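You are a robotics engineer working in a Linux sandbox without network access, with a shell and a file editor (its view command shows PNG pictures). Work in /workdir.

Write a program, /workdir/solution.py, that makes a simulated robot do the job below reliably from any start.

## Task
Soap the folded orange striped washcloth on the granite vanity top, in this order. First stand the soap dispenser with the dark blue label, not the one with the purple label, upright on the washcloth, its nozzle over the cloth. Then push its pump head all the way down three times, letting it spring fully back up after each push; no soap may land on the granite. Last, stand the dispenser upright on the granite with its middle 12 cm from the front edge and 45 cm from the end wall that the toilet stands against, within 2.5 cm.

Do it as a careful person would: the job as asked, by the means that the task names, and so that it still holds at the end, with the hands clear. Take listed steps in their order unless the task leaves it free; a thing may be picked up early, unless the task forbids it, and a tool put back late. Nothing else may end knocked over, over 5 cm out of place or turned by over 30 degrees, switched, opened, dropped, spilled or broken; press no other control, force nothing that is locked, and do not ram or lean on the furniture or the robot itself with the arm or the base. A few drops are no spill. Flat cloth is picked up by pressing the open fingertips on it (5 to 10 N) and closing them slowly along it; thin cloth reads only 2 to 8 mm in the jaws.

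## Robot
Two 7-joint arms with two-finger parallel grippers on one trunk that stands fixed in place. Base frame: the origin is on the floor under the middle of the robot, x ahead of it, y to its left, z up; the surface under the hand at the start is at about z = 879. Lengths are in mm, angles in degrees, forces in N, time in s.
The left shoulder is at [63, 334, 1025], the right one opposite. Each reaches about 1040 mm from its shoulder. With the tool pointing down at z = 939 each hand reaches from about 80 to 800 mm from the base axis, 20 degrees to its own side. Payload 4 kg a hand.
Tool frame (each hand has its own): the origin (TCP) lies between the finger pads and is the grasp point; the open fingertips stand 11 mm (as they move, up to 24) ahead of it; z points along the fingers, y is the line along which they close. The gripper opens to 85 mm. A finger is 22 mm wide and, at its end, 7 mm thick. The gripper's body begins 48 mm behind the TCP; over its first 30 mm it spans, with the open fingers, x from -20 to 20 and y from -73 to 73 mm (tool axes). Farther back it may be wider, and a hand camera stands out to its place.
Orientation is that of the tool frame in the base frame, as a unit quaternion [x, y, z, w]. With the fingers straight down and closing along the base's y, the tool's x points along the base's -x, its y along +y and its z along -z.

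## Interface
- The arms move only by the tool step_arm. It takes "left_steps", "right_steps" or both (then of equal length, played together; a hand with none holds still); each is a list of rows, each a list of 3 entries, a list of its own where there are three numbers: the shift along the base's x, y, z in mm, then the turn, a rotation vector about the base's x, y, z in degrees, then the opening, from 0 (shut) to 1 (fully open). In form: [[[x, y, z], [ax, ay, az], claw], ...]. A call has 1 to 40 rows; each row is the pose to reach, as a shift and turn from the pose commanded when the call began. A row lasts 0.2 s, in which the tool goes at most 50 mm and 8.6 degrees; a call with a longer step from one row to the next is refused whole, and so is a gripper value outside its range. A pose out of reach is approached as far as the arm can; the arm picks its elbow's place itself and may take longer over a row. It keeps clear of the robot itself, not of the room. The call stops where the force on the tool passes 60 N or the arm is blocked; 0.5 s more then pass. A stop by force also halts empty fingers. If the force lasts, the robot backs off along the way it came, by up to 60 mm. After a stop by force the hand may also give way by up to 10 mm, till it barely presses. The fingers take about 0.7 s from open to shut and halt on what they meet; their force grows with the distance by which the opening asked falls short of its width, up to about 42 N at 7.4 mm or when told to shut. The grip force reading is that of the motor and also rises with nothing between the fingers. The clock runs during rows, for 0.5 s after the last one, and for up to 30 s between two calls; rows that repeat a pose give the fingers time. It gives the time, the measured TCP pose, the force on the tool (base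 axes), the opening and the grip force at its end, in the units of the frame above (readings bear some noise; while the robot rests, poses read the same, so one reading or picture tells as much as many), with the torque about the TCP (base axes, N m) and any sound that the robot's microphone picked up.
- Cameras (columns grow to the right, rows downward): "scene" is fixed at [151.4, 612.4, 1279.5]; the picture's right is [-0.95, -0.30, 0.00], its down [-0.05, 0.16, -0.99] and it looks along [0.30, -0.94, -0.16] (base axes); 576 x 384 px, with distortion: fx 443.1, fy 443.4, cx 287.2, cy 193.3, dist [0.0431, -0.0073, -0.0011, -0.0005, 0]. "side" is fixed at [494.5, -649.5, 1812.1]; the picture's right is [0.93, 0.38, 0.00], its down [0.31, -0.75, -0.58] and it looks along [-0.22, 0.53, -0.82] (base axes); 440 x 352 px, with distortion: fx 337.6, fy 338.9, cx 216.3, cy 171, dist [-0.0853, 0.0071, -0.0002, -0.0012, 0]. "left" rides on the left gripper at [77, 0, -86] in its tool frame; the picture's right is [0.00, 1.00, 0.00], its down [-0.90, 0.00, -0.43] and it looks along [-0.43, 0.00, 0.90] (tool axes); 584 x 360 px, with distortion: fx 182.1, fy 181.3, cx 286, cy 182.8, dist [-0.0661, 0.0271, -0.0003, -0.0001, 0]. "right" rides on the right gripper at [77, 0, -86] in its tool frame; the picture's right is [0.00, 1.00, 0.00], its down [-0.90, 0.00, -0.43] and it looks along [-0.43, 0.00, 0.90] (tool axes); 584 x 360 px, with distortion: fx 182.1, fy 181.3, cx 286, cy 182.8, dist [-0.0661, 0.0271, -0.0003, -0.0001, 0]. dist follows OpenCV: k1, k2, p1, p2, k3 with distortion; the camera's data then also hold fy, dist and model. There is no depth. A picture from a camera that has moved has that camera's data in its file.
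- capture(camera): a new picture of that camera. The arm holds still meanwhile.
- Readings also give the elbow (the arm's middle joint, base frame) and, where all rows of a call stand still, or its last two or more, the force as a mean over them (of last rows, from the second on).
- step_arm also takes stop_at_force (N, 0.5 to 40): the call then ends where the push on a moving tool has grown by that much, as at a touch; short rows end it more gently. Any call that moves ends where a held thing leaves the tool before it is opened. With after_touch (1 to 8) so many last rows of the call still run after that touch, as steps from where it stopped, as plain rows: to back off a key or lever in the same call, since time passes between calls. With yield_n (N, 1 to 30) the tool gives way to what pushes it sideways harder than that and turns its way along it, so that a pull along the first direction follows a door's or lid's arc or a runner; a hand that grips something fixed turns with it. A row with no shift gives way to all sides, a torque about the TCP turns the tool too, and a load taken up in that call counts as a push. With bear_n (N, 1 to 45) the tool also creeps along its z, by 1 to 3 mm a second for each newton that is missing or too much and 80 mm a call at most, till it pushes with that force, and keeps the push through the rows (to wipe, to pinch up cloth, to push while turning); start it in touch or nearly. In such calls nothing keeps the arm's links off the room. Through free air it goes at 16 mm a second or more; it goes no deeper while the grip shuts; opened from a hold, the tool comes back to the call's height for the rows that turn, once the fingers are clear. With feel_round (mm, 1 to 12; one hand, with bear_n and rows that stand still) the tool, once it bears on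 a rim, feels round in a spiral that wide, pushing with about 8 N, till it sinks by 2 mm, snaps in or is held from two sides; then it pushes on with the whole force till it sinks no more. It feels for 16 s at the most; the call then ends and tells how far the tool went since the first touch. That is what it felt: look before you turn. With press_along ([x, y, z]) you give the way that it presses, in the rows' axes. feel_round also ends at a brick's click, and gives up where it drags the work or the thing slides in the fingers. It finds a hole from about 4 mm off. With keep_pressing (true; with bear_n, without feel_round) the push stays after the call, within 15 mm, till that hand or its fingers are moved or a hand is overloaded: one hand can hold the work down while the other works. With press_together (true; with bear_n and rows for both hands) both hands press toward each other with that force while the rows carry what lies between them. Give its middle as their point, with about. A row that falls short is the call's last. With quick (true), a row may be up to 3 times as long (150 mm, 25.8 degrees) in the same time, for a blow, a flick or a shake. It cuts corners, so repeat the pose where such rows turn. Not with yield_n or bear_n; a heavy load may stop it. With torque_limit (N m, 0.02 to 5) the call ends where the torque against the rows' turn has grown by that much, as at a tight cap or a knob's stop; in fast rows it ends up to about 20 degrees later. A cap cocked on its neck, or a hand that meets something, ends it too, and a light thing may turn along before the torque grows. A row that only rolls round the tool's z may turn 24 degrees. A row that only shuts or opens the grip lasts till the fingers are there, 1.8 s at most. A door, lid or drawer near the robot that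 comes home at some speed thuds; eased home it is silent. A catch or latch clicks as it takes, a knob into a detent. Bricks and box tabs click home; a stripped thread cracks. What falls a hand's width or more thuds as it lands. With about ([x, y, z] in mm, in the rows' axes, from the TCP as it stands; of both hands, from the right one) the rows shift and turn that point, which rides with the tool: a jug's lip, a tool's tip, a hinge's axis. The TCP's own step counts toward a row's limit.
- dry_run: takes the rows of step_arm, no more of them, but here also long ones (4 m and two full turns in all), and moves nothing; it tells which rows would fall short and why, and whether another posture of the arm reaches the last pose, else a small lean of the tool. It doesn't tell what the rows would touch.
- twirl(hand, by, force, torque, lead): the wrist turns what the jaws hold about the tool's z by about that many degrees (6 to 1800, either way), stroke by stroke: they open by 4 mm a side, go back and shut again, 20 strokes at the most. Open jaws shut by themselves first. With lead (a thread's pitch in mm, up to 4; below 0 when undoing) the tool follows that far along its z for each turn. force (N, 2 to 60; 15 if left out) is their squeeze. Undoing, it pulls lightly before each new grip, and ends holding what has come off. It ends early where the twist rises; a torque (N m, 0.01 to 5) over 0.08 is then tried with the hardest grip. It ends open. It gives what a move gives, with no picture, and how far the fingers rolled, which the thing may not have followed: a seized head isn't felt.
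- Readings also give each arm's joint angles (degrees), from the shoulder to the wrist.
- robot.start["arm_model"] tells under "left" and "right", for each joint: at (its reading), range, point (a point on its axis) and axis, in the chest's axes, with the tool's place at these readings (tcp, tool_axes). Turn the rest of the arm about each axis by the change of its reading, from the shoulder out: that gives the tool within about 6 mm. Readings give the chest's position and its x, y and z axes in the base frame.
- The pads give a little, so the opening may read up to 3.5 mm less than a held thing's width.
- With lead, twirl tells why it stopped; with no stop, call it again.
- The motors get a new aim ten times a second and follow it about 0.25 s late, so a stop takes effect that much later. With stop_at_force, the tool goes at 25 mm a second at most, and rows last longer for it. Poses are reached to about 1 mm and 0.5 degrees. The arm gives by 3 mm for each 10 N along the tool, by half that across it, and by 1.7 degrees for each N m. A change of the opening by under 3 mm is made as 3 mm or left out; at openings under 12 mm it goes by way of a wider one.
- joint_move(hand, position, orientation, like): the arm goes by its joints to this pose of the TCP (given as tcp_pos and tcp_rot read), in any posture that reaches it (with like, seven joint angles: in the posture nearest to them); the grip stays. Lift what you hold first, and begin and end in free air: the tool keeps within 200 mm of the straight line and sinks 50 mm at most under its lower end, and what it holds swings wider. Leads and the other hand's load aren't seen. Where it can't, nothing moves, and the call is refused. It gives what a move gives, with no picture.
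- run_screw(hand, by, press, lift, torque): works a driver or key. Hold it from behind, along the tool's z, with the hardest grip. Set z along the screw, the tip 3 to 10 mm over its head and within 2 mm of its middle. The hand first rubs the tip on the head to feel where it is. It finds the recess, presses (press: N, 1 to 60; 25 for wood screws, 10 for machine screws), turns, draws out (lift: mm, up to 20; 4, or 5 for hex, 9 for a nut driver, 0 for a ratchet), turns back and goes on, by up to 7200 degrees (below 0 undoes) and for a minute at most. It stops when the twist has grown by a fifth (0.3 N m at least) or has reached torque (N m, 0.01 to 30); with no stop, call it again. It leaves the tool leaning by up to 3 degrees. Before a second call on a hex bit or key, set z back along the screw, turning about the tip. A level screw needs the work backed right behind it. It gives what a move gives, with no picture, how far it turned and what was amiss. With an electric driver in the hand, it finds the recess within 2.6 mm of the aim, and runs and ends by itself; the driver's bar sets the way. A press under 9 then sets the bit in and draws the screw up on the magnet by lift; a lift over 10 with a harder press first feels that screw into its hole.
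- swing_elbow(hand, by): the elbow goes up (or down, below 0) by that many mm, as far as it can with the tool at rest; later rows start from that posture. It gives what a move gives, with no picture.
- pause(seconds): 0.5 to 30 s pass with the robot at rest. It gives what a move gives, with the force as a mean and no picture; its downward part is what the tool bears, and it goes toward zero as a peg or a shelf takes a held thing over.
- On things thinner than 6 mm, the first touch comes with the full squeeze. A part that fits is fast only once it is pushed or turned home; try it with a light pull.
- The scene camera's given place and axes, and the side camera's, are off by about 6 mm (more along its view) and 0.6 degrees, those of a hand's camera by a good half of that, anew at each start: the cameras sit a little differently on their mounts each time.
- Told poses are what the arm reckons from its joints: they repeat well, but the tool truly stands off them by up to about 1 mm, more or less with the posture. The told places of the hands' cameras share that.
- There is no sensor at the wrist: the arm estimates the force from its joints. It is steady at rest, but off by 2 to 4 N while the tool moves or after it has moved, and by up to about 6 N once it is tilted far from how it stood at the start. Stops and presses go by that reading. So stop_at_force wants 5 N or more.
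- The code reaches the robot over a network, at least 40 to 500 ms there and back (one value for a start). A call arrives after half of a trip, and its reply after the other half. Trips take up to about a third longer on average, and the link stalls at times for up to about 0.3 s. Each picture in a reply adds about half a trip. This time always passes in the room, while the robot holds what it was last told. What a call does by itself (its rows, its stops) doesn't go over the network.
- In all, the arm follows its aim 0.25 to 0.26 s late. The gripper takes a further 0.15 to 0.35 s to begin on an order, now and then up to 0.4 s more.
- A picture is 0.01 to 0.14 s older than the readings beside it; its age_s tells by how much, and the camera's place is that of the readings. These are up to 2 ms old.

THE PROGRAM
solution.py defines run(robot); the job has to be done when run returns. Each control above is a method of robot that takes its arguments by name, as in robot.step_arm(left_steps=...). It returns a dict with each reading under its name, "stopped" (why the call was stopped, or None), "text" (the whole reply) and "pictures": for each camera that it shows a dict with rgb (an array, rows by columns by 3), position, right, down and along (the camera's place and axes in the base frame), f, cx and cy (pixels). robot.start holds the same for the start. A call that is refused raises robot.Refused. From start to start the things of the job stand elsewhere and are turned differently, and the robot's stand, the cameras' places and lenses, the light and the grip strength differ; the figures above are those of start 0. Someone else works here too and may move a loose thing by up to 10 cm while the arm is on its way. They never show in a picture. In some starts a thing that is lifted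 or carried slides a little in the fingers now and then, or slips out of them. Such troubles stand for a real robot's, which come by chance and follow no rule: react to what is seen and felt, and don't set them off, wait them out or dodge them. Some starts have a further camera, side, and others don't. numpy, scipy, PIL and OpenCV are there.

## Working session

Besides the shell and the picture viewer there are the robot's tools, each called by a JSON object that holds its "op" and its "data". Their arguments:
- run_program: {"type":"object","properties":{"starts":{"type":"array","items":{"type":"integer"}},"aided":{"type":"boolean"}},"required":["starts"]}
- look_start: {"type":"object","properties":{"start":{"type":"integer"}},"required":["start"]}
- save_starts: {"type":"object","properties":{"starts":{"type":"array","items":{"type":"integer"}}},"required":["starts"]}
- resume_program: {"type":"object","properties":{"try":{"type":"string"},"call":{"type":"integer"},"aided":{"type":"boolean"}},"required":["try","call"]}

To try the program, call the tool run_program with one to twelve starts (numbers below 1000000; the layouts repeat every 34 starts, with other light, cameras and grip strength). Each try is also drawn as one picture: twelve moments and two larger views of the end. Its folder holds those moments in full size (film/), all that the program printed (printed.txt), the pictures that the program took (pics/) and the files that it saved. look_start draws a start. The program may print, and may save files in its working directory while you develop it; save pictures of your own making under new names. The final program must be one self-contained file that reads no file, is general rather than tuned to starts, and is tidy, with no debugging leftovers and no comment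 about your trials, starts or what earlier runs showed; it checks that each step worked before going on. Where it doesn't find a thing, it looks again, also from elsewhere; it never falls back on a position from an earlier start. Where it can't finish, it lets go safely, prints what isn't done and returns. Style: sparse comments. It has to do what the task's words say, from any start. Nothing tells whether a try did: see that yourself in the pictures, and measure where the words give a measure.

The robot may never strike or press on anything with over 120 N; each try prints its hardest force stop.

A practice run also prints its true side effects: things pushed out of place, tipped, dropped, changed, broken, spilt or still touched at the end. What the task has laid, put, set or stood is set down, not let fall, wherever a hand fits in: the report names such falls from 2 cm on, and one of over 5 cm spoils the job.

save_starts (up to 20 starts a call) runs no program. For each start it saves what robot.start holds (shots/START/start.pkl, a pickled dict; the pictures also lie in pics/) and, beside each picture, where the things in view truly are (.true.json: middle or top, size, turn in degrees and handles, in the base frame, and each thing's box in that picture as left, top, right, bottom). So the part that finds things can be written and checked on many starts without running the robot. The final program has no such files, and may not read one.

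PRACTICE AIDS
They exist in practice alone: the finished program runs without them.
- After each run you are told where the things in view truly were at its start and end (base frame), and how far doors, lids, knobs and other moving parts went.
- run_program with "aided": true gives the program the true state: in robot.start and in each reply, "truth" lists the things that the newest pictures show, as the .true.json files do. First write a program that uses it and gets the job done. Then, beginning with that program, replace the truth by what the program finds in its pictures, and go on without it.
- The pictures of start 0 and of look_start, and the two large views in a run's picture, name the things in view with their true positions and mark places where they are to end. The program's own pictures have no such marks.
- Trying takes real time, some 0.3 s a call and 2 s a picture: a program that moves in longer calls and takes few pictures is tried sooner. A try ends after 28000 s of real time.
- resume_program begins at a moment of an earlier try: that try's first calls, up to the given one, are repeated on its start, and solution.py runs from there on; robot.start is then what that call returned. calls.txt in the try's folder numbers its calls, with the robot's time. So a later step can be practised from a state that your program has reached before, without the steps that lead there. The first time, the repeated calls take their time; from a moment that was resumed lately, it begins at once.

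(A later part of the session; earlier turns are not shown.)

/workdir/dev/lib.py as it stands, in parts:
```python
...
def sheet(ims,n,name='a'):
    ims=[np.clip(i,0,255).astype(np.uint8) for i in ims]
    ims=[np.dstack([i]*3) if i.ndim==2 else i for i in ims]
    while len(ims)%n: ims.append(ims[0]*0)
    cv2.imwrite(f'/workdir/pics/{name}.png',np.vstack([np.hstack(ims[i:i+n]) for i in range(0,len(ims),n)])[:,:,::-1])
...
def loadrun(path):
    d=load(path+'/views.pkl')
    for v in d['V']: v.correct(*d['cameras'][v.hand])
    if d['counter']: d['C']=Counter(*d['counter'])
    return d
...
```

{"op": "run_program", "data": {"starts": [85,86,87,88,102,103,104,173,106,107,108,207], "aided": true}}

```text
start 85: the simulator could not run this start; take another

start 86: the program ran to its end; ended at 257 s after 148 calls; force stops 0; side effects: none; picture: runs/019_start86/film.png
truly, at the start (base frame, mm): blue soap bottle middle [652.0, 165.0, 961.0], turned -145.0 degrees; orange washcloth middle [335.0, -73.0, 890.0], its own corners [[425.0, 29.0, 882.0], [409.0, 32.0, 887.0], [409.0, 35.0, 893.0], [426.0, 13.0, 897.0]], 27% lying open; blue soap pump middle [648.0, 171.0, 1072.0], slid to -0.0 (shut 0.0, open 13.0); vanity top top [390.0, -330.0, 879.0], turned 180.0 degrees; lilac soap pump middle [684.0, 79.0, 1044.0], slid to -0.0 (shut 0.0, open 13.0); tall plastic cup middle [615.0, -26.0, 963.0], turned -125.0 degrees
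truly, at the end (base frame, mm): blue soap bottle middle [351.0, -296.0, 961.0], turned -147.0 degrees; orange washcloth middle [335.0, -73.0, 890.0], its own corners [[425.0, 29.0, 882.0], [409.0, 32.0, 887.0], [409.0, 35.0, 893.0], [426.0, 12.0, 897.0]], 27% lying open; blue soap pump middle [347.0, -289.0, 1072.0], slid to -0.0 (shut 0.0, open 13.0); vanity top top [390.0, -330.0, 879.0], turned 180.0 degrees; paper towel roll middle [534.0, -514.0, 1023.0], turned 180.0 degrees; paper towel stand middle [534.0, -514.0, 1040.0], turned -145.0 degrees; lilac soap pump middle [684.0, 79.0, 1044.0], slid to -0.0 (shut 0.0, open 13.0); cold faucet handle middle [677.0, 262.0, 944.0], turned to 0.0 degrees (shut 0.0, open 75.0)
truly, parts that move: blue soap pump slides from 0 (shut) to 13 (open) mm: -0 at the start, -0 to 13 on the way, -0 at the end; lilac soap pump slides from 0 (shut) to 13 (open) mm: -0 at the start, -0 to -0 on the way, -0 at the end; cold faucet handle turns from 0 (shut) to 75 (open) degrees: 0 at the start, 0 to 0 on the way, 0 at the end; bathroom spray trigger turns from 0 (shut) to 22 (open) degrees: -0 at the start, -0 to -0 on the way, -0 at the end; hot faucet handle turns from 0 (shut) to 75 (open) degrees: 0 at the start, 0 to 0 on the way, 0 at the end; sink drain lift rod slides from 0 (shut) to 24 (open) mm: -0 at the start, -0 to -0 on the way, -0 at the end; wipes tub lid turns from 0 (shut) to 120 (open) degrees: -0 at the start, -0 to -0 on the way, -0 at the end; glass spray trigger turns from 0 (shut) to 22 (open) degrees: -0 at the start, -0 to -0 on the way, -0 at the end
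Done: the cloth is soaped and the dispenser stands at its place.
plans ['r70/35/63', 'r44/40/47'] r44/0 cpu 94 trust [1.0, 1.0] goal [2, 3, 1] end [1.0, 4.0] maxerr [2.9, 3.6, 1.0, 2.9] bottoms 3 at 32N max 50N still [0.6, 1.0] held [0.5, -5.0]

start 87: the simulator could not run this start; take another

start 88: the simulator could not run this start; take another

start 102: the program ran to its end; ended at 330 s after 130 calls; force stops 0; side effects: none; picture: runs/019_start102/film.png
truly, at the start (base frame, mm): blue soap bottle middle [429.0, 40.0, 961.0], turned -145.0 degrees; orange washcloth middle [335.0, -123.0, 890.0], its own corners [[425.0, -21.0, 882.0], [409.0, -18.0, 887.0], [409.0, -15.0, 893.0], [426.0, -37.0, 897.0]], 27% lying open; blue soap pump middle [424.0, 46.0, 1072.0], slid to -0.0 (shut 0.0, open 13.0); vanity top top [390.0, -380.0, 879.0], turned 180.0 degrees; lilac soap pump middle [684.0, 29.0, 1044.0], slid to -0.0 (shut 0.0, open 13.0); tall plastic cup middle [615.0, -76.0, 963.0], turned -125.0 degrees; mini hair clip jaw middle [500.0, -90.0, 884.0], turned to -0.0 degrees (shut 0.0, open 55.0); cold faucet handle middle [677.0, 212.0, 944.0], turned to 0.0 degrees (shut 0.0, open 75.0)
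truly, at the end (base frame, mm): blue soap bottle middle [352.0, -348.0, 961.0], turned 177.0 degrees; orange washcloth middle [335.0, -123.0, 890.0], its own corners [[425.0, -21.0, 882.0], [409.0, -18.0, 887.0], [409.0, -15.0, 893.0], [426.0, -38.0, 897.0]], 27% lying open; blue soap pump middle [352.0, -340.0, 1072.0], slid to -0.0 (shut 0.0, open 13.0); vanity top top [390.0, -380.0, 879.0], turned 180.0 degrees; paper towel roll middle [534.0, -564.0, 1023.0], turned 180.0 degrees; paper towel stand middle [534.0, -564.0, 1040.0], turned -145.0 degrees
truly, parts that move: blue soap pump slides from 0 (shut) to 13 (open) mm: -0 at the start, -0 to 13 on the way, -0 at the end; lilac soap pump slides from 0 (shut) to 13 (open) mm: -0 at the start, -0 to -0 on the way, -0 at the end; mini hair clip jaw turns from 0 (shut) to 55 (open) degrees: -0 at the start, -0 to -0 on the way, -0 at the end; cold faucet handle turns from 0 (shut) to 75 (open) degrees: 0 at the start, 0 to 0 on the way, 0 at the end; bathroom spray trigger turns from 0 (shut) to 22 (open) degrees: -0 at the start, -0 to -0 on the way, -0 at the end; hot faucet handle turns from 0 (shut) to 75 (open) degrees: 0 at the start, 0 to 0 on the way, 0 at the end; sink drain lift rod slides from 0 (shut) to 24 (open) mm: -0 at the start, -0 to -0 on the way, -0 at the end; glass spray trigger turns from 0 (shut) to 22 (open) degrees: -0 at the start, -0 to -0 on the way, -0 at the end
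Done: the cloth is soaped and the dispenser stands at its place.
plans ['r46/45/7', 'r37/30/37'] r37/0 cpu 77 trust [1.0, 1.0] goal [0, 2, 1] end [2.0, 2.0] maxerr [1.2, 2.9, 1.0, 2.5] bottoms 3 at 27N max 40N still [0.8, 1.0] held [0.7, -3.2]

start 103: the program ran to its end; ended at 319 s after 136 calls; force stops 0; side effects: none; picture: runs/019_start103/film.png
truly, at the start (base frame, mm): blue soap bottle middle [458.0, 87.0, 961.0], turned -145.0 degrees; orange washcloth middle [335.0, -73.0, 890.0], its own corners [[425.0, 29.0, 882.0], [409.0, 32.0, 887.0], [409.0, 35.0, 893.0], [426.0, 13.0, 897.0]], 27% lying open; blue soap pump middle [454.0, 93.0, 1072.0], slid to -0.0 (shut 0.0, open 13.0); vanity top top [390.0, -330.0, 879.0], turned 180.0 degrees; lilac soap pump middle [684.0, 79.0, 1044.0], slid to -0.0 (shut 0.0, open 13.0); tall plastic cup middle [615.0, -26.0, 963.0], turned -125.0 degrees; paper towel roll middle [534.0, -514.0, 1023.0], turned 180.0 degrees
truly, at the end (base frame, mm): blue soap bottle middle [350.0, -300.0, 961.0], turned -145.0 degrees; orange washcloth middle [335.0, -73.0, 890.0], its own corners [[425.0, 29.0, 882.0], [409.0, 32.0, 887.0], [409.0, 35.0, 893.0], [426.0, 12.0, 897.0]], 27% lying open; blue soap pump middle [346.0, -294.0, 1072.0], slid to -0.0 (shut 0.0, open 13.0); vanity top top [390.0, -330.0, 879.0], turned 180.0 degrees; paper towel roll middle [534.0, -514.0, 1023.0], turned 180.0 degrees; paper towel stand middle [534.0, -514.0, 1040.0], turned -145.0 degrees; lilac soap pump middle [684.0, 79.0, 1044.0], slid to -0.0 (shut 0.0, open 13.0); mini hair clip jaw middle [465.0, 8.0, 884.0], turned to -0.0 degrees (shut 0.0, open 55.0)
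truly, parts that move: blue soap pump slides from 0 (shut) to 13 (open) mm: -0 at the start, -0 to 13 on the way, -0 at the end; lilac soap pump slides from 0 (shut) to 13 (open) mm: -0 at the start, -0 to -0 on the way, -0 at the end; cold faucet handle turns from 0 (shut) to 75 (open) degrees: 0 at the start, 0 to 0 on the way, 0 at the end; bathroom spray trigger turns from 0 (shut) to 22 (open) degrees: -0 at the start, -0 to -0 on the way, -0 at the end; hot faucet handle turns from 0 (shut) to 75 (open) degrees: 0 at the start, 0 to 0 on the way, 0 at the end; sink drain lift rod slides from 0 (shut) to 24 (open) mm: -0 at the start, -0 to -0 on the way, -0 at the end; wipes tub lid turns from 0 (shut) to 120 (open) degrees: -0 at the start, -0 to -0 on the way, -0 at the end; glass spray trigger turns from 0 (shut) to 22 (open) degrees: -0 at the start, -0 to -0 on the way, -0 at the end
Done: the cloth is soaped and the dispenser stands at its place.
plans ['r47/40/44', 'r44/40/47'] r44/0 cpu 74 trust [1.0, 1.0] goal [0, 0, 1] end [0.0, 0.0] maxerr [1.6, 2.7, 1.0, 2.3] bottoms 3 at 25N max 49N still [0.5, 1.0] held [0.8, -2.6]

start 104: the program ran to its end; ended at 302 s after 140 calls; force stops 0; side effects: none; picture: runs/019_start104/film.png
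truly, at the start (base frame, mm): blue soap bottle middle [633.0, 210.0, 961.0], turned -144.0 degrees; orange washcloth middle [335.0, -73.0, 890.0], its own corners [[425.0, 29.0, 882.0], [409.0, 32.0, 887.0], [409.0, 35.0, 893.0], [426.0, 13.0, 897.0]], 27% lying open; blue soap pump middle [628.0, 217.0, 1072.0], slid to -0.0 (shut 0.0, open 13.0); vanity top top [390.0, -330.0, 879.0], turned 180.0 degrees; mini hair clip jaw middle [500.0, -40.0, 884.0], turned to -0.0 degrees (shut 0.0, open 55.0); tall plastic cup middle [615.0, -26.0, 963.0], turned -125.0 degrees; mini hair clip jaw middle [465.0, 8.0, 884.0], turned to -0.0 degrees (shut 0.0, open 55.0); lilac soap pump middle [684.0, 79.0, 1044.0], slid to -0.0 (shut 0.0, open 13.0)
truly, at the end (base frame, mm): blue soap bottle middle [351.0, -300.0, 961.0], turned -151.0 degrees; orange washcloth middle [335.0, -73.0, 890.0], its own corners [[425.0, 29.0, 882.0], [409.0, 32.0, 887.0], [409.0, 35.0, 893.0], [426.0, 12.0, 897.0]], 27% lying open; blue soap pump middle [348.0, -293.0, 1072.0], slid to -0.0 (shut 0.0, open 13.0); vanity top top [390.0, -330.0, 879.0], turned 180.0 degrees; paper towel roll middle [534.0, -514.0, 1023.0], turned 180.0 degrees; paper towel stand middle [534.0, -514.0, 1040.0], turned -145.0 degrees; lilac soap pump middle [684.0, 79.0, 1044.0], slid to -0.0 (shut 0.0, open 13.0); mini hair clip jaw middle [465.0, 8.0, 884.0], turned to -0.0 degrees (shut 0.0, open 55.0)
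truly, parts that move: blue soap pump slides from 0 (shut) to 13 (open) mm: -0 at the start, -0 to 13 on the way, -0 at the end; mini hair clip jaw turns from 0 (shut) to 55 (open) degrees: -0 at the start, -0 to -0 on the way, -0 at the end; mini hair clip jaw turns from 0 (shut) to 55 (open) degrees: -0 at the start, -0 to -0 on the way, -0 at the end; lilac soap pump slides from 0 (shut) to 13 (open) mm: -0 at the start, -0 to -0 on the way, -0 at the end; cold faucet handle turns from 0 (shut) to 75 (open) degrees: -0 at the start, -0 to -0 on the way, -0 at the end; bathroom spray trigger turns from 0 (shut) to 22 (open) degrees: -0 at the start, -0 to -0 on the way, -0 at the end; hot faucet handle turns from 0 (shut) to 75 (open) degrees: 0 at the start, 0 to 0 on the way, 0 at the end; sink drain lift rod slides from 0 (shut) to 24 (open) mm: -0 at the start, -0 to -0 on the way, -0 at the end
Done: the cloth is soaped and the dispenser stands at its place.
plans ['r54/40/54', 'r54/40/47'] r44/0 cpu 80 trust [1.0, 1.0] goal [1, 0, 2] end [1.0, 0.0] maxerr [1.6, 2.1, 4.0, 1.9] bottoms 3 at 26N max 42N still [0.6, 1.0] held [0.6, -1.9]

start 173: the simulator could not run this start; take another

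start 106: the program did not end by itself; ended at 149 s after 95 calls; force stops 0; side effects: soap blue pump was pressed out of turn; picture: runs/019_start106/film.png
truly, at the start (base frame, mm): blue soap bottle middle [682.0, 176.0, 961.0], turned -145.0 degrees; orange washcloth middle [335.0, -73.0, 890.0], its own corners [[425.0, 29.0, 882.0], [409.0, 32.0, 887.0], [409.0, 35.0, 893.0], [426.0, 13.0, 897.0]], 27% lying open; blue soap pump middle [678.0, 181.0, 1072.0], slid to -0.0 (shut 0.0, open 13.0); vanity top top [390.0, -330.0, 879.0], turned 180.0 degrees; lilac soap pump middle [684.0, 79.0, 1044.0], slid to -0.0 (shut 0.0, open 13.0); tall plastic cup middle [615.0, -26.0, 963.0], turned -125.0 degrees
truly, at the end (base frame, mm): blue soap bottle middle [333.0, -69.0, 979.0], turned -151.0 degrees; orange washcloth middle [335.0, -73.0, 890.0], its own corners [[425.0, 29.0, 882.0], [409.0, 32.0, 887.0], [409.0, 35.0, 893.0], [426.0, 12.0, 897.0]], 27% lying open; blue soap pump middle [329.0, -63.0, 1090.0], slid to -0.0 (shut 0.0, open 13.0); vanity top top [390.0, -330.0, 879.0], turned 180.0 degrees; tall plastic cup middle [615.0, -26.0, 963.0], turned -125.0 degrees; bathroom spray trigger middle [544.0, 618.0, 1087.0], turned to -0.0 degrees (shut 0.0, open 22.0); lilac soap pump middle [684.0, 79.0, 1044.0], slid to -0.0 (shut 0.0, open 13.0); cold faucet handle middle [677.0, 262.0, 944.0], turned to 2.8 degrees (shut 0.0, open 75.0); hot faucet handle middle [678.0, 390.0, 944.0], turned to 0.0 degrees (shut 0.0, open 75.0)
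truly, parts that move: blue soap pump slides from 0 (shut) to 13 (open) mm: -0 at the start, -0 to 13 on the way, -0 at the end; lilac soap pump slides from 0 (shut) to 13 (open) mm: -0 at the start, -0 to -0 on the way, -0 at the end; cold faucet handle turns from 0 (shut) to 75 (open) degrees: 0.1 at the start, 0.1 to 2.8 on the way, 2.8 at the end; bathroom spray trigger turns from 0 (shut) to 22 (open) degrees: -0 at the start, -0 to -0 on the way, -0 at the end; hot faucet handle turns from 0 (shut) to 75 (open) degrees: 0 at the start, 0 to 0 on the way, 0 at the end; sink drain lift rod slides from 0 (shut) to 24 (open) mm: -0 at the start, -0 to -0 on the way, -0 at the end; glass spray trigger turns from 0 (shut) to 22 (open) degrees: -0 at the start, -0 to -0 on the way, -0 at the end; wipes tub lid turns from 0 (shut) to 120 (open) degrees: -0 at the start, -0 to -0 on the way, -0 at the end

start 107: the program ran to its end; ended at 344 s after 142 calls; force stops 0; side effects: none; picture: runs/019_start107/film.png
truly, at the start (base frame, mm): blue soap bottle middle [634.0, 217.0, 961.0], turned -143.0 degrees; orange washcloth middle [335.0, -73.0, 890.0], its own corners [[425.0, 29.0, 882.0], [409.0, 32.0, 887.0], [409.0, 35.0, 893.0], [426.0, 13.0, 897.0]], 27% lying open; blue soap pump middle [629.0, 223.0, 1072.0], slid to -0.0 (shut 0.0, open 13.0); vanity top top [390.0, -330.0, 879.0], turned 180.0 degrees; lilac soap pump middle [684.0, 79.0, 1044.0], slid to -0.0 (shut 0.0, open 13.0); tall plastic cup middle [615.0, -26.0, 963.0], turned -125.0 degrees
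truly, at the end (base frame, mm): blue soap bottle middle [351.0, -302.0, 961.0], turned -150.0 degrees; orange washcloth middle [335.0, -73.0, 890.0], its own corners [[425.0, 29.0, 882.0], [409.0, 32.0, 887.0], [409.0, 35.0, 893.0], [426.0, 12.0, 897.0]], 27% lying open; blue soap pump middle [347.0, -296.0, 1072.0], slid to -0.0 (shut 0.0, open 13.0); vanity top top [390.0, -330.0, 879.0], turned 180.0 degrees; paper towel roll middle [534.0, -514.0, 1023.0], turned 180.0 degrees; paper towel stand middle [534.0, -514.0, 1040.0], turned -145.0 degrees; lilac soap pump middle [684.0, 79.0, 1044.0], slid to -0.0 (shut 0.0, open 13.0)
truly, parts that move: blue soap pump slides from 0 (shut) to 13 (open) mm: -0 at the start, -0 to 13 on the way, -0 at the end; lilac soap pump slides from 0 (shut) to 13 (open) mm: -0 at the start, -0 to -0 on the way, -0 at the end; cold faucet handle turns from 0 (shut) to 75 (open) degrees: -0 at the start, -0 to -0 on the way, -0 at the end; bathroom spray trigger turns from 0 (shut) to 22 (open) degrees: -0 at the start, -0 to -0 on the way, -0 at the end; hot faucet handle turns from 0 (shut) to 75 (open) degrees: 0 at the start, 0 to 0 on the way, 0 at the end; sink drain lift rod slides from 0 (shut) to 24 (open) mm: -0 at the start, -0 to -0 on the way, -0 at the end; wipes tub lid turns from 0 (shut) to 120 (open) degrees: -0 at the start, -0 to -0 on the way, -0 at the end; glass spray trigger turns from 0 (shut) to 22 (open) degrees: -0 at the start, -0 to -0 on the way, -0 at the end
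Done: the cloth is soaped and the dispenser stands at its place.
plans ['r54/40/54', 'r54/40/47'] r44/0 cpu 80 trust [1.0, 1.0] goal [0, -1, 0] end [1.0, -2.0] maxerr [2.3, 2.0, 3.0, 1.6] bottoms 3 at 29N max 53N still [0.7, 1.0] held [0.6, -2.0]

start 108: the program did not end by itself; ended at 116 s after 73 calls; force stops 0; side effects: soap blue pump is still touched; picture: runs/019_start108/film.png
truly, at the start (base frame, mm): blue soap bottle middle [633.0, 169.0, 961.0], turned -145.0 degrees; orange washcloth middle [335.0, -123.0, 890.0], its own corners [[425.0, -21.0, 882.0], [409.0, -18.0, 887.0], [409.0, -15.0, 893.0], [426.0, -37.0, 897.0]], 27% lying open; blue soap pump middle [629.0, 175.0, 1072.0], slid to -0.0 (shut 0.0, open 13.0); vanity top top [390.0, -380.0, 879.0], turned 180.0 degrees; lilac soap pump middle [684.0, 29.0, 1044.0], slid to -0.0 (shut 0.0, open 13.0); mini hair clip jaw middle [500.0, -90.0, 884.0], turned to -0.0 degrees (shut 0.0, open 55.0); tall plastic cup middle [615.0, -76.0, 963.0], turned -125.0 degrees; cold faucet handle middle [677.0, 212.0, 944.0], turned to 0.0 degrees (shut 0.0, open 75.0)
truly, at the end (base frame, mm): blue soap bottle middle [335.0, -122.0, 976.0], turned -138.0 degrees; orange washcloth middle [335.0, -123.0, 890.0], its own corners [[425.0, -21.0, 882.0], [409.0, -18.0, 887.0], [409.0, -15.0, 893.0], [425.0, -38.0, 898.0]], 27% lying open; blue soap pump middle [329.0, -115.0, 1085.0], slid to 1.7 (shut 0.0, open 13.0); vanity top top [390.0, -380.0, 879.0], turned 180.0 degrees; mini hair clip jaw middle [500.0, -90.0, 884.0], turned to -0.0 degrees (shut 0.0, open 55.0); tall plastic cup middle [615.0, -76.0, 963.0], turned -125.0 degrees; bathroom spray trigger middle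 [544.0, 568.0, 1087.0], turned to -0.0 degrees (shut 0.0, open 22.0); lilac soap pump middle [684.0, 29.0, 1044.0], slid to -0.0 (shut 0.0, open 13.0); lilac soap bottle middle [690.0, 24.0, 947.0], turned -130.0 degrees
truly, parts that move: blue soap pump slides from 0 (shut) to 13 (open) mm: -0 at the start, -0 to 1.7 on the way, 1.7 at the end; lilac soap pump slides from 0 (shut) to 13 (open) mm: -0 at the start, -0 to -0 on the way, -0 at the end; mini hair clip jaw turns from 0 (shut) to 55 (open) degrees: -0 at the start, -0 to -0 on the way, -0 at the end; cold faucet handle turns from 0 (shut) to 75 (open) degrees: 0 at the start, 0 to 0 on the way, -0 at the end; bathroom spray trigger turns from 0 (shut) to 22 (open) degrees: -0 at the start, -0 to -0 on the way, -0 at the end; hot faucet handle turns from 0 (shut) to 75 (open) degrees: 0 at the start, 0 to 0 on the way, 0 at the end; sink drain lift rod slides from 0 (shut) to 24 (open) mm: -0 at the start, -0 to -0 on the way, -0 at the end; glass spray trigger turns from 0 (shut) to 22 (open) degrees: -0 at the start, -0 to -0 on the way, -0 at the end

start 207: the program ran to its end; ended at 358 s after 190 calls; force stops 0; side effects: none; picture: runs/019_start207/film.png
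truly, at the start (base frame, mm): blue soap bottle middle [770.0, 251.0, 961.0], turned -100.0 degrees; orange washcloth middle [783.0, 44.0, 890.0], its own corners [[775.0, 180.0, 882.0], [761.0, 171.0, 887.0], [759.0, 173.0, 893.0], [787.0, 169.0, 897.0]], 27% lying open; blue soap pump middle [762.0, 253.0, 1072.0], slid to -0.0 (shut 0.0, open 13.0); vanity top top [1004.0, -99.0, 879.0], turned -135.0 degrees; wipes tub lid middle [304.0, 696.0, 1094.0], turned to -0.0 degrees (shut 0.0, open 120.0); bathroom spray trigger middle [442.0, 680.0, 1087.0], turned to -0.0 degrees (shut 0.0, open 22.0); wipes tub middle [305.0, 697.0, 984.0], turned -35.0 degrees; glass spray trigger middle [493.0, 796.0, 1115.0], turned to -0.0 degrees (shut 0.0, open 22.0); bathroom spray middle [433.0, 716.0, 1009.0], turned 15.0 degrees; glass spray middle [477.0, 830.0, 1023.0], turned 25.0 degrees
truly, at the end (base frame, mm): blue soap bottle middle [958.0, -109.0, 961.0], turned -157.0 degrees; orange washcloth middle [783.0, 45.0, 890.0], its own corners [[775.0, 180.0, 882.0], [761.0, 171.0, 887.0], [760.0, 173.0, 893.0], [787.0, 169.0, 897.0]], 27% lying open; blue soap pump middle [955.0, -101.0, 1072.0], slid to -0.0 (shut 0.0, open 13.0); vanity top top [1004.0, -99.0, 879.0], turned -135.0 degrees; paper towel roll middle [1236.0, -127.0, 1023.0], turned -135.0 degrees; lilac soap pump middle [923.0, 398.0, 1044.0], slid to -0.0 (shut 0.0, open 13.0); paper towel stand middle [1236.0, -127.0, 1040.0], turned -100.0 degrees; tall plastic cup middle [948.0, 275.0, 963.0], turned -80.0 degrees
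truly, parts that move: blue soap pump slides from 0 (shut) to 13 (open) mm: -0 at the start, -0 to 12.8 on the way, -0 at the end; wipes tub lid turns from 0 (shut) to 120 (open) degrees: -0 at the start, -0 to -0 on the way, -0 at the end; bathroom spray trigger turns from 0 (shut) to 22 (open) degrees: -0 at the start, -0 to -0 on the way, -0 at the end; glass spray trigger turns from 0 (shut) to 22 (open) degrees: -0 at the start, -0 to -0 on the way, -0 at the end; hot faucet handle turns from 0 (shut) to 75 (open) degrees: 0 at the start, 0 to 0 on the way, 0 at the end; cold faucet handle turns from 0 (shut) to 75 (open) degrees: 0 at the start, 0 to 0 on the way, 0 at the end; sink drain lift rod slides from 0 (shut) to 24 (open) mm: -0 at the start, -0 to -0 on the way, -0 at the end; lilac soap pump slides from 0 (shut) to 13 (open) mm: -0 at the start, -0 to -0 on the way, -0 at the end
Done: the cloth is soaped and the dispenser stands at its place.
plans ['r40/80/28', 'r28/80/14', 'r15/80/14', 'r24/85/14', 'r47/65/14'] l-22/40 cpu 79 trust [1.0, 1.0] goal [1, -2, 2] end [3.0, -3.0] maxerr [15.8, 10.7, 6.0, 4.0] bottoms 0 at 29N max 29N still [1.0, 1.0] held [0.3, -4.5]
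t=194 moved blue soap bottle [-5.0, 2.0, 5.0] yaw -111.0>-111.0 tilt 1
t=258 moved blue soap bottle [-4.0, 2.0, 5.0] yaw -111.0>-111.0 tilt 1
t=285 slide [-14.0, 36.0, -18.0, 9.0, 22.0]
t=297 slide [10.0, -38.0, 1.0, 5.0, -13.0]
t=300 moved blue soap bottle [-104.0, -15.0, 15.0] yaw -124.0>-120.0 tilt 8
t=305 moved blue soap bottle [0.0, -1.0, 82.0] yaw -120.0>-120.0 tilt 8
t=306 moved blue soap bottle [-60.0, 1.0, -1.0] yaw -120.0>-120.0 tilt 8
t=309 moved blue soap bottle [5.0, -13.0, -94.0] yaw -120.0>-124.0 tilt 14
t=314 moved blue soap bottle [-7.0, 13.0, -3.0] yaw -123.0>-125.0 tilt 1
t=336 slide [0.0, -1.0, -4.0, 1.0, -1.0]
```

```bash
cd /workdir; ls runs/019_start106 runs/019_start108 runs/019_start85 2>&1 | head -40; for s in 106 108; do echo "-- $s"; cat runs/019_start$s/printed.txt | tail -5; tail -3 runs/019_start$s/calls.txt | cut -c1-250; done; free -m; df -h /workdir /tmp | cat; du -sh runs
```

```text
runs/019_start106:
calls.txt
film
film.png
pics
printed.txt
solution.py

runs/019_start108:
calls.txt
film
film.png
pics
printed.txt
solution.py

runs/019_start85:
pics
printed.txt
solution.py
-- 106
93 147.9 s pause
94 148.2 s capture
95 148.7 s capture
-- 108
71 112.2 s step_arm
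72 114.0 s step_arm
73 115.8 s step_arm
               total        used        free      shared  buff/cache   available
Mem:            3984         362        3430          13         414        3621
Swap:              0           0           0
Filesystem      Size  Used Avail Use% Mounted on
/dev/vda        252G  3.4G   78G   5% /
/dev/vda        252G  3.4G   78G   5% /
1.8G	runs
```

```bash
cd /workdir && cat runs/019_start207/printed.txt | head -5; awk '/stroke/{c++} c>=1' runs/019_start207/log.txt | grep -v 'capture\|^   head\|^   soap\|^   cloth\|^   nozzle' | cut -c1-175 | sed 's/step_arm //' | sed -n '1,16p;40,200p'
```

```text
Done: the cloth is soaped and the dispenser stands at its place.
plans ['r40/80/28', 'r28/80/14', 'r15/80/14', 'r24/85/14', 'r47/65/14'] l-22/40 cpu 79 trust [1.0, 1.0] goal [1, -2, 2] end [3.0, -3.0] maxerr [15.8, 10.7, 6.0, 4.0] bottoms 0 at 29N max 29N still [1.0, 1.0] held [0.3, -4.5]
t=194 moved blue soap bottle [-5.0, 2.0, 5.0] yaw -111.0>-111.0 tilt 1
t=258 moved blue soap bottle [-4.0, 2.0, 5.0] yaw -111.0>-111.0 tilt 1
t=285 slide [-14.0, 36.0, -18.0, 9.0, 22.0]
> stroke ['left', -22.0, 40] 
63 left t=77.3 p=[780.2, 48.4, 1131.4] F=[1.5, -3.9, 0.9] o=0.0/28.2 q=[25, 38, 10, 50, -9, 52, 4] 
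64 left t=78.6 p=[779.9, 48.8, 1124.1] F=[0.5, -4.1, 1.4] o=0.0/28.3 q=[26, 38, 10, 51, -9, 51, 4] 
65 left t=80.0 p=[780.0, 48.8, 1120.4] F=[-0.2, -4.0, 4.6] o=0.0/29.3 q=[26, 38, 10, 52, -9, 50, 4] 
66 left t=81.3 p=[779.8, 48.4, 1117.3] F=[0.9, -4.3, 8.8] o=0.0/29.3 q=[26, 38, 10, 54, -9, 49, 4]  PUMP 1.4
67 left t=82.7 p=[779.8, 48.5, 1114.6] F=[2.1, -4.3, 11.1] o=0.0/28.4 q=[26, 37, 10, 55, -9, 47, 5]  PUMP 3.1
68 left t=84.1 p=[780.0, 48.4, 1111.8] F=[1.5, -4.8, 13.7] o=0.0/28.9 q=[26, 37, 9, 56, -9, 46, 5]  PUMP 4.9
69 left t=85.4 p=[780.6, 48.3, 1109.1] F=[0.9, -3.6, 17.4] o=0.0/29.0 q=[26, 37, 9, 57, -9, 45, 5]  PUMP 6.8
70 left t=87.0 p=[781.0, 47.7, 1106.8] F=[1.3, -4.1, 21.5] o=0.0/28.4 q=[26, 37, 9, 58, -9, 44, 5]  PUMP 8.7
71 left t=88.7 p=[781.3, 47.6, 1104.4] F=[1.1, -4.1, 24.7] o=0.0/28.2 q=[26, 37, 9, 59, -9, 42, 5]  PUMP 10.7
72 left t=90.2 p=[781.8, 47.6, 1101.9] F=[0.5, -3.9, 28.0] o=0.0/29.1 q=[26, 37, 9, 60, -9, 41, 5]  PUMP 12.7
73 left t=92.8 p=[784.4, 46.9, 1113.4] F=[0.9, -4.9, 9.7] o=0.0/29.4 q=[26, 35, 8, 62, -9, 36, 5] the force on the tool changed by as much PUMP 3.3
   stroke 19.89 True [0.0, 7.3, 11.0, 14.1, 16.8, 19.6, 22.3, 24.6, 27.0, 29.5] [0.0, 0.0, 4.0, 8.0, 10.0, 13.0, 16.0, 21.0, 24.0, 27.0]
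74 left t=96.0 p=[784.4, 47.2, 1169.8] F=[0.1, -3.1, 0.7] o=0.0/28.1 q=[25, 36, 9, 51, -8, 49, 4]  PUMP -0.0
75 left t=96.9 p=[779.9, 48.3, 1168.2] F=[1.2, -3.0, -0.2] o=0.0/28.0 q=[24, 39, 9, 42, -8, 60, 4] 
76 pause right t=99.2 p=[571.3, -164.2, 1240.3] F=[1.3, 0.4, 0.4] o=50.5/0.0 q=[-54, 28, -93, 80, 19, 57, 14] 
> stroke ['left', -22.0, 40] 
95 left t=199.9 p=[779.5, 48.0, 1132.1] F=[-0.1, -3.3, 1.8] o=0.0/28.1 q=[24, 38, 8, 50, -7, 53, 4] 
96 left t=201.5 p=[779.8, 48.5, 1125.4] F=[0.7, -4.7, 2.0] o=0.0/28.2 q=[24, 38, 8, 51, -7, 52, 4] 
97 left t=203.0 p=[780.0, 48.3, 1120.5] F=[-0.9, -5.0, 4.4] o=0.0/29.1 q=[24, 38, 8, 52, -7, 50, 4] 
98 left t=204.5 p=[780.5, 48.2, 1117.7] F=[-0.3, -3.9, 7.2] o=0.0/28.3 q=[24, 38, 8, 53, -7, 49, 4]  PUMP 1.3
99 left t=206.2 p=[780.3, 48.1, 1114.7] F=[0.6, -3.9, 10.6] o=0.0/28.7 q=[24, 38, 7, 54, -8, 48, 4]  PUMP 3.0
100 left t=207.8 p=[780.8, 48.3, 1112.2] F=[0.1, -4.7, 14.1] o=0.0/28.4 q=[24, 37, 7, 55, -8, 46, 4]  PUMP 4.6
101 left t=209.3 p=[780.7, 47.9, 1109.5] F=[1.1, -5.2, 16.9] o=0.0/28.5 q=[24, 37, 7, 56, -8, 45, 5]  PUMP 6.5
102 left t=212.1 p=[781.1, 47.3, 1106.7] F=[1.8, -4.3, 21.0] o=0.0/29.2 q=[24, 37, 7, 57, -8, 44, 5]  PUMP 8.6
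103 left t=221.3 p=[781.1, 47.2, 1104.6] F=[1.6, -3.6, 23.8] o=0.0/29.0 q=[24, 37, 7, 58, -8, 43, 5]  PUMP 10.5
104 left t=252.7 p=[781.8, 46.9, 1102.2] F=[1.4, -3.6, 28.4] o=0.0/28.7 q=[24, 37, 7, 59, -8, 41, 5]  PUMP 12.5
105 left t=255.4 p=[784.7, 45.6, 1113.2] F=[1.5, -3.9, 10.6] o=0.0/29.0 q=[24, 35, 6, 62, -8, 36, 5]  the force on the tool changed by as muc PUMP 3.2
   stroke 18.50 True [0.0, 6.7, 11.6, 14.4, 17.4, 19.9, 22.6, 25.4, 27.5, 29.9] [0.0, 0.0, 3.0, 5.0, 9.0, 12.0, 15.0, 19.0, 22.0, 27.0]
106 left t=258.1 p=[785.0, 46.0, 1169.5] F=[1.1, -2.8, 0.8] o=0.0/28.2 q=[24, 36, 7, 50, -7, 49, 4]  PUMP -0.0
!! moved blue soap bottle [-4.0, 2.0, 5.0] yaw -111.0>-111.0 tilt 1
107 left t=259.1 p=[780.2, 49.1, 1168.4] F=[1.2, -3.4, 2.9] o=0.0/28.3 q=[24, 39, 7, 41, -7, 61, 3] 
108 pause right t=261.3 p=[571.3, -164.4, 1240.3] F=[3.5, 0.8, 1.7] o=50.5/0.1 q=[-54, 28, -93, 80, 19, 57, 14] 
> choose_grasp [[956.0, -108.0, 881.0]] {'skip': 0}
> watch ['left', [787.0, 46.0, 900.0], [956.0, -108.0, 881.0]] 
110 left t=264.6 p=[671.1, 315.1, 1240.8] F=[0.9, -4.3, 1.1] o=0.0/28.0 q=[-34, 32, -25, 52, -38, 82, 74] 
   grasp right 27.71 80 14.20
> pick ['right', 28.0, 80] 
112 right t=268.1 p=[701.4, 1.0, 1160.8] F=[2.3, -0.5, 2.1] o=50.5/0.1 q=[22, 24, -7, 104, -2, -28, 4] 
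113 right t=269.6 p=[700.7, 0.5, 1071.7] F=[2.8, -1.6, 0.1] o=50.5/0.1 q=[22, 34, -7, 110, -1, -44, 4] 
> locate [[787.0, 46.0, 900.0]] 
   ERR head -0.45 -0.65 4.04 nozzle 1.00 cloth 0.85 3.64
116 right t=272.7 p=[776.5, 44.3, 1057.2] F=[1.5, -1.1, 0.8] o=50.5/0.0 q=[23, 43, -6, 93, -1, -36, 5] 
117 right t=274.5 p=[776.8, 43.5, 1057.9] F=[0.8, -0.4, 0.9] o=26.7/39.2 q=[23, 43, -6, 93, -1, -36, 5] 
   rel 8.94 1.47 -78.90 -139.04 1.00
> carry ['right', [784.0, 47.0, 901.0], 28.0, 80] 
118 right t=275.6 p=[777.0, 43.8, 1080.7] F=[2.8, 0.2, -1.8] o=26.7/38.7 q=[24, 40, -6, 92, -2, -32, 5] 
> check_hold ['right'] 
   slid 4 0.84 4 -1 -4 true 4.3
> carry ['right', [784.0, 47.0, 901.0], 28.0, 80] 
120 right t=276.9 p=[776.1, 44.5, 1085.4] F=[2.5, -0.4, -0.5] o=26.7/38.4 q=[24, 40, -6, 92, -2, -32, 5] 
> check_hold ['right'] 
   slid 3 0.79 3 -1 -3 true 5.0
> carry ['right', [870.0, -31.0, 891.0], 21.0, 80] 
122 right t=278.6 p=[804.6, 17.9, 1083.4] F=[2.6, 1.6, -0.5] o=26.7/39.0 q=[21, 42, -6, 89, -1, -30, 4] 
> check_hold ['right'] 
   slid 3 0.85 3 -1 -3 true 4.0
124 right t=280.8 p=[833.7, -7.3, 1084.5] F=[1.1, 0.2, 0.6] o=26.7/39.0 q=[20, 43, -4, 85, -1, -28, 4] 
> check_hold ['right'] 
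   slid 3 0.82 3 -1 -3 true 4.1
126 right t=282.6 p=[862.8, -33.6, 1083.8] F=[2.6, -2.9, -1.2] o=26.7/38.6 q=[17, 45, -5, 81, 0, -26, 3] 
> check_hold ['right'] 
   slid 3 0.78 4 -1 -3 true 4.4
> carry ['right', [956.0, -108.0, 881.0], 14.0, 80] 
128 right t=285.1 p=[890.5, -58.9, 1084.2] F=[2.6, -0.5, -0.1] o=24.8/38.4 q=[16, 47, -4, 77, 0, -24, 3] 
!! slide [-14.0, 36.0, -18.0, 9.0, 22.0]
> check_hold ['right'] 
   slid 26 0.33 4 2 -26 true 21.8
130 right t=287.3 p=[892.0, -59.6, 1106.2] F=[2.1, -2.4, 0.3] o=24.8/39.3 q=[15, 46, -4, 75, 0, -21, 3] 
> check_hold ['right'] 
   slid 26 0.36 3 2 -26 true 22.8
132 right t=289.2 p=[919.4, -84.6, 1107.1] F=[4.7, -0.4, -0.2] o=24.8/39.1 q=[14, 48, -3, 70, 0, -18, 3] 
> check_hold ['right'] 
   slid 20 0.27 4 -1 -20 true 22.7
134 right t=290.9 p=[948.5, -110.9, 1100.9] F=[1.3, -2.0, -0.4] o=24.8/38.9 q=[13, 51, -2, 64, -1, -15, 2] 
> check_hold ['right'] 
   slid 27 0.35 4 3 -27 true 22.5
136 right t=292.2 p=[947.3, -109.7, 1108.2] F=[1.9, -2.5, -0.7] o=24.8/39.0 q=[13, 50, -2, 64, -1, -15, 2] 
> check_hold ['right'] 
   slid 27 0.33 4 2 -27 true 22.8
> set_down ['right', 881.0] 
138 right t=296.7 p=[948.4, -110.0, 1064.2] F=[3.3, -1.1, 0.7] o=7.9/38.8 q=[13, 54, -2, 67, -1, -20, 2] 
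!! slide [10.0, -38.0, 1.0, 5.0, -13.0]
> let_go ['right'] 
139 right t=298.2 p=[948.4, -110.3, 1063.2] F=[3.4, -1.2, 0.8] o=50.2/0.1 q=[13, 54, -2, 66, -1, -20, 2] 
   released [969.0, -90.0, 964.0] -124.00 3
140 right t=300.2 p=[861.5, -130.8, 1080.4] F=[1.7, -1.2, 0.1] o=50.5/0.1 q=[12, 42, -2, 88, -1, -31, 2] 
!! moved blue soap bottle [-104.0, -15.0, 15.0] yaw -124.0>-120.0 tilt 8
> locate [[956.0, -108.0, 908.0]] 
   ERR head 14.36 6.70 -10.71 nozzle -6.00 cloth 1.32 3.28
> choose_grasp [[956.0, -108.0, 881.0]] {'skip': 0}
> watch ['left', [894.0, -105.0, 885.0], [956.0, -108.0, 881.0]] 
144 left t=303.6 p=[678.0, 141.2, 1240.5] F=[0.0, -3.5, 1.2] o=0.0/28.2 q=[-10, 20, -20, 67, -27, 56, 46] 
   grasp right 15.41 80 14.20
> pick ['right', 15.0, 80] 
146 right t=305.1 p=[861.6, -131.2, 1161.4] F=[0.9, -1.7, 0.2] o=50.5/0.1 q=[12, 36, -2, 83, -1, -19, 3] 
!! moved blue soap bottle [0.0, -1.0, 82.0] yaw -120.0>-120.0 tilt 8
147 right t=306.4 p=[801.5, -132.0, 1159.9] F=[1.9, -0.6, -1.0] o=50.5/0.1 q=[12, 29, -4, 96, 0, -25, 2] 
!! moved blue soap bottle [-60.0, 1.0, -1.0] yaw -120.0>-120.0 tilt 8
148 right t=308.7 p=[801.2, -130.5, 1058.0] F=[2.3, -1.5, 2.1] o=50.5/0.1 q=[12, 39, -4, 102, 0, -41, 2] 
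!! moved blue soap bottle [5.0, -13.0, -94.0] yaw -120.0>-124.0 tilt 14
> locate [[894.0, -105.0, 885.0]] 
   ERR head -1.98 0.82 2.27 nozzle 4.00 cloth 1.61 2.19
> choose_grasp [[956.0, -108.0, 881.0]] {'skip': 3}
> watch ['left', [819.0, -145.0, 881.0], [956.0, -108.0, 881.0]] 
152 left t=311.4 p=[639.6, 120.0, 1240.0] F=[1.4, -3.2, 1.1] o=0.0/27.5 q=[-8, 15, -20, 74, -26, 53, 44] 
   grasp right 24.05 85 14.20
> pick ['right', 24.0, 85] 
154 right t=313.9 p=[801.1, -129.1, 1158.3] F=[1.0, -0.7, 1.3] o=50.5/0.1 q=[12, 29, -4, 96, -1, -25, 2] 
!! moved blue soap bottle [-7.0, 13.0, -3.0] yaw -123.0>-125.0 tilt 1
155 right t=315.5 p=[729.6, -185.1, 1161.1] F=[2.1, -1.9, -0.5] o=50.5/0.1 q=[-9, 25, -16, 111, 27, -41, -12] 
156 right t=317.8 p=[730.5, -185.8, 1045.5] F=[1.8, 0.1, 0.2] o=50.5/0.1 q=[-7, 39, -13, 117, 24, -59, -2] 
> locate [[819.0, -145.0, 881.0]] 
   ERR head -0.83 -1.45 3.68 nozzle -1.00 cloth 2.25 2.46
> choose_grasp [[956.0, -108.0, 881.0]] {'skip': 3}
> watch ['left', [802.0, -102.0, 883.0], [956.0, -108.0, 881.0]] 
160 left t=320.4 p=[632.4, 142.1, 1240.3] F=[1.2, -4.4, 1.9] o=0.0/27.7 q=[-13, 14, -21, 76, -30, 54, 49] 
   grasp right 47.42 65 14.20
> pick ['right', 47.0, 65] 
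162 right t=322.9 p=[730.5, -185.9, 1159.6] F=[2.5, -2.0, 0.3] o=50.5/0.1 q=[-10, 25, -17, 111, 29, -41, -14] 
163 right t=325.6 p=[741.9, -167.0, 1160.5] F=[1.7, 0.7, 1.1] o=50.5/0.1 q=[-16, 29, -18, 81, 116, -42, -89] 
164 right t=326.9 p=[742.2, -168.2, 1079.4] F=[2.4, 2.1, 2.4] o=50.5/0.2 q=[-19, 35, -22, 89, 105, -36, -71] 
> locate [[802.0, -102.0, 883.0]] 
   ERR head -0.52 -1.02 3.03 nozzle -1.00 cloth 2.25 2.34
167 right t=330.8 p=[797.8, -108.8, 1041.4] F=[0.6, 1.0, 0.7] o=50.5/0.0 q=[-11, 44, -22, 79, 106, -29, -73] 
168 right t=332.2 p=[797.7, -108.7, 1041.6] F=[0.9, 1.2, 0.7] o=26.4/39.1 q=[-11, 44, -22, 79, 106, -29, -73] 
   rel 9.20 -0.08 -80.60 -172.26 0.00
> carry ['right', [802.0, -102.0, 882.0], 47.0, 65] 
169 right t=334.4 p=[798.1, -106.6, 1081.4] F=[1.4, 0.9, -1.1] o=26.4/38.8 q=[-8, 41, -18, 76, 111, -33, -82] 
> check_hold ['right'] 
   slid 3 0.80 4 1 -3 true 4.0
> carry ['right', [802.0, -102.0, 882.0], 47.0, 65] 
171 right t=335.7 p=[797.2, -107.3, 1086.5] F=[1.6, 0.7, -1.4] o=26.4/38.9 q=[-8, 40, -18, 76, 111, -33, -83] 
!! slide [0.0, -1.0, -4.0, 1.0, -1.0]
> check_hold ['right'] 
   slid 9 0.79 4 3 -9 true 8.1
173 right t=337.1 p=[797.3, -108.2, 1091.9] F=[3.0, -0.1, -2.0] o=26.4/39.0 q=[-8, 40, -17, 75, 112, -35, -85] 
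> check_hold ['right'] 
   slid 7 0.77 3 1 -7 true 8.5
> carry ['right', [907.0, -105.0, 881.0], 25.0, 65] 
175 right t=339.8 p=[831.7, -107.5, 1090.2] F=[2.1, 2.4, -0.1] o=26.4/39.2 q=[-4, 41, -15, 73, 110, -26, -88] 
> check_hold ['right'] 
   slid 8 0.75 4 1 -8 true 7.9
177 right t=341.6 p=[866.3, -108.6, 1091.6] F=[2.1, -0.4, -2.3] o=26.4/38.7 q=[3, 42, -8, 69, 112, -20, -97] 
> check_hold ['right'] 
   slid 9 0.79 4 1 -9 true 8.2
179 right t=343.4 p=[901.3, -108.2, 1092.3] F=[0.9, -1.8, -0.5] o=26.4/38.8 q=[11, 45, 3, 63, 115, -17, -111] 
> check_hold ['right'] 
   slid 8 0.82 3 0 -8 true 8.9
> carry ['right', [956.0, -108.0, 881.0], 14.0, 65] 
181 right t=345.3 p=[924.5, -109.5, 1090.6] F=[0.4, -0.6, -1.8] o=26.4/39.1 q=[18, 48, 14, 58, 118, -17, -124] 
> check_hold ['right'] 
   slid 6 0.75 2 -1 -6 true 8.2
183 right t=346.9 p=[949.0, -110.0, 1088.6] F=[2.6, 0.2, -0.6] o=26.4/38.1 q=[25, 53, 29, 52, 122, -19, -141] 
> check_hold ['right'] 
   slid 6 0.79 2 -1 -6 true 8.2
> set_down ['right', 881.0] 
185 right t=351.7 p=[948.9, -110.7, 1046.1] F=[1.5, -2.3, 1.1] o=26.4/39.0 q=[21, 54, 18, 56, 119, -11, -131] : the force on the tool changed by as mu
> let_go ['right'] 
186 right t=353.1 p=[948.9, -110.5, 1045.9] F=[1.3, -2.0, 0.6] o=50.5/0.0 q=[21, 54, 18, 56, 119, -11, -131] 
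   released [958.0, -109.0, 961.0] -157.00 0
187 right t=355.8 p=[869.7, -130.2, 1082.9] F=[1.8, -0.7, 1.1] o=50.5/0.1 q=[13, 40, -2, 76, 117, 1, -115] 
> locate [[956.0, -109.0, 888.0]] 
   ERR head -0.54 -0.54 2.23 nozzle 3.00 cloth 2.23 2.59
> withdraw [] 
190 right t=358.3 p=[869.2, -129.9, 1181.4] F=[2.1, -1.4, 1.3] o=50.5/0.0 q=[30, 37, 32, 66, 126, -21, -141] 
```

```bash
cd /workdir && (dmesg 2>/dev/null | grep -i -E 'oom|killed' | tail -5); cat runs/019_start85/printed.txt | tail -3; cat > dev/t18.py <<'E'
exec(open('/workdir/dev/lib.py').read())
d=loadrun('runs/019_start207')
ims=[]
for i,v in enumerate(d['views']):
    if 282<v['t']<303: print(i,v['hand'],v['t'],v['opening']); ims.append(d['V'][i].rgb[30:360,130:450])
sheet([ims[k] for k in (0,1,5,6,7)]+[ims[0]*0],3)
E
python3 dev/t18.py
```

```text
36 right 282.6 26.7
37 right 285.1 24.8
38 right 287.3 24.8
39 right 289.2 24.8
40 right 290.9 24.8
41 right 292.2 24.8
42 left 300.2 0.0
43 right 300.2 50.5
```

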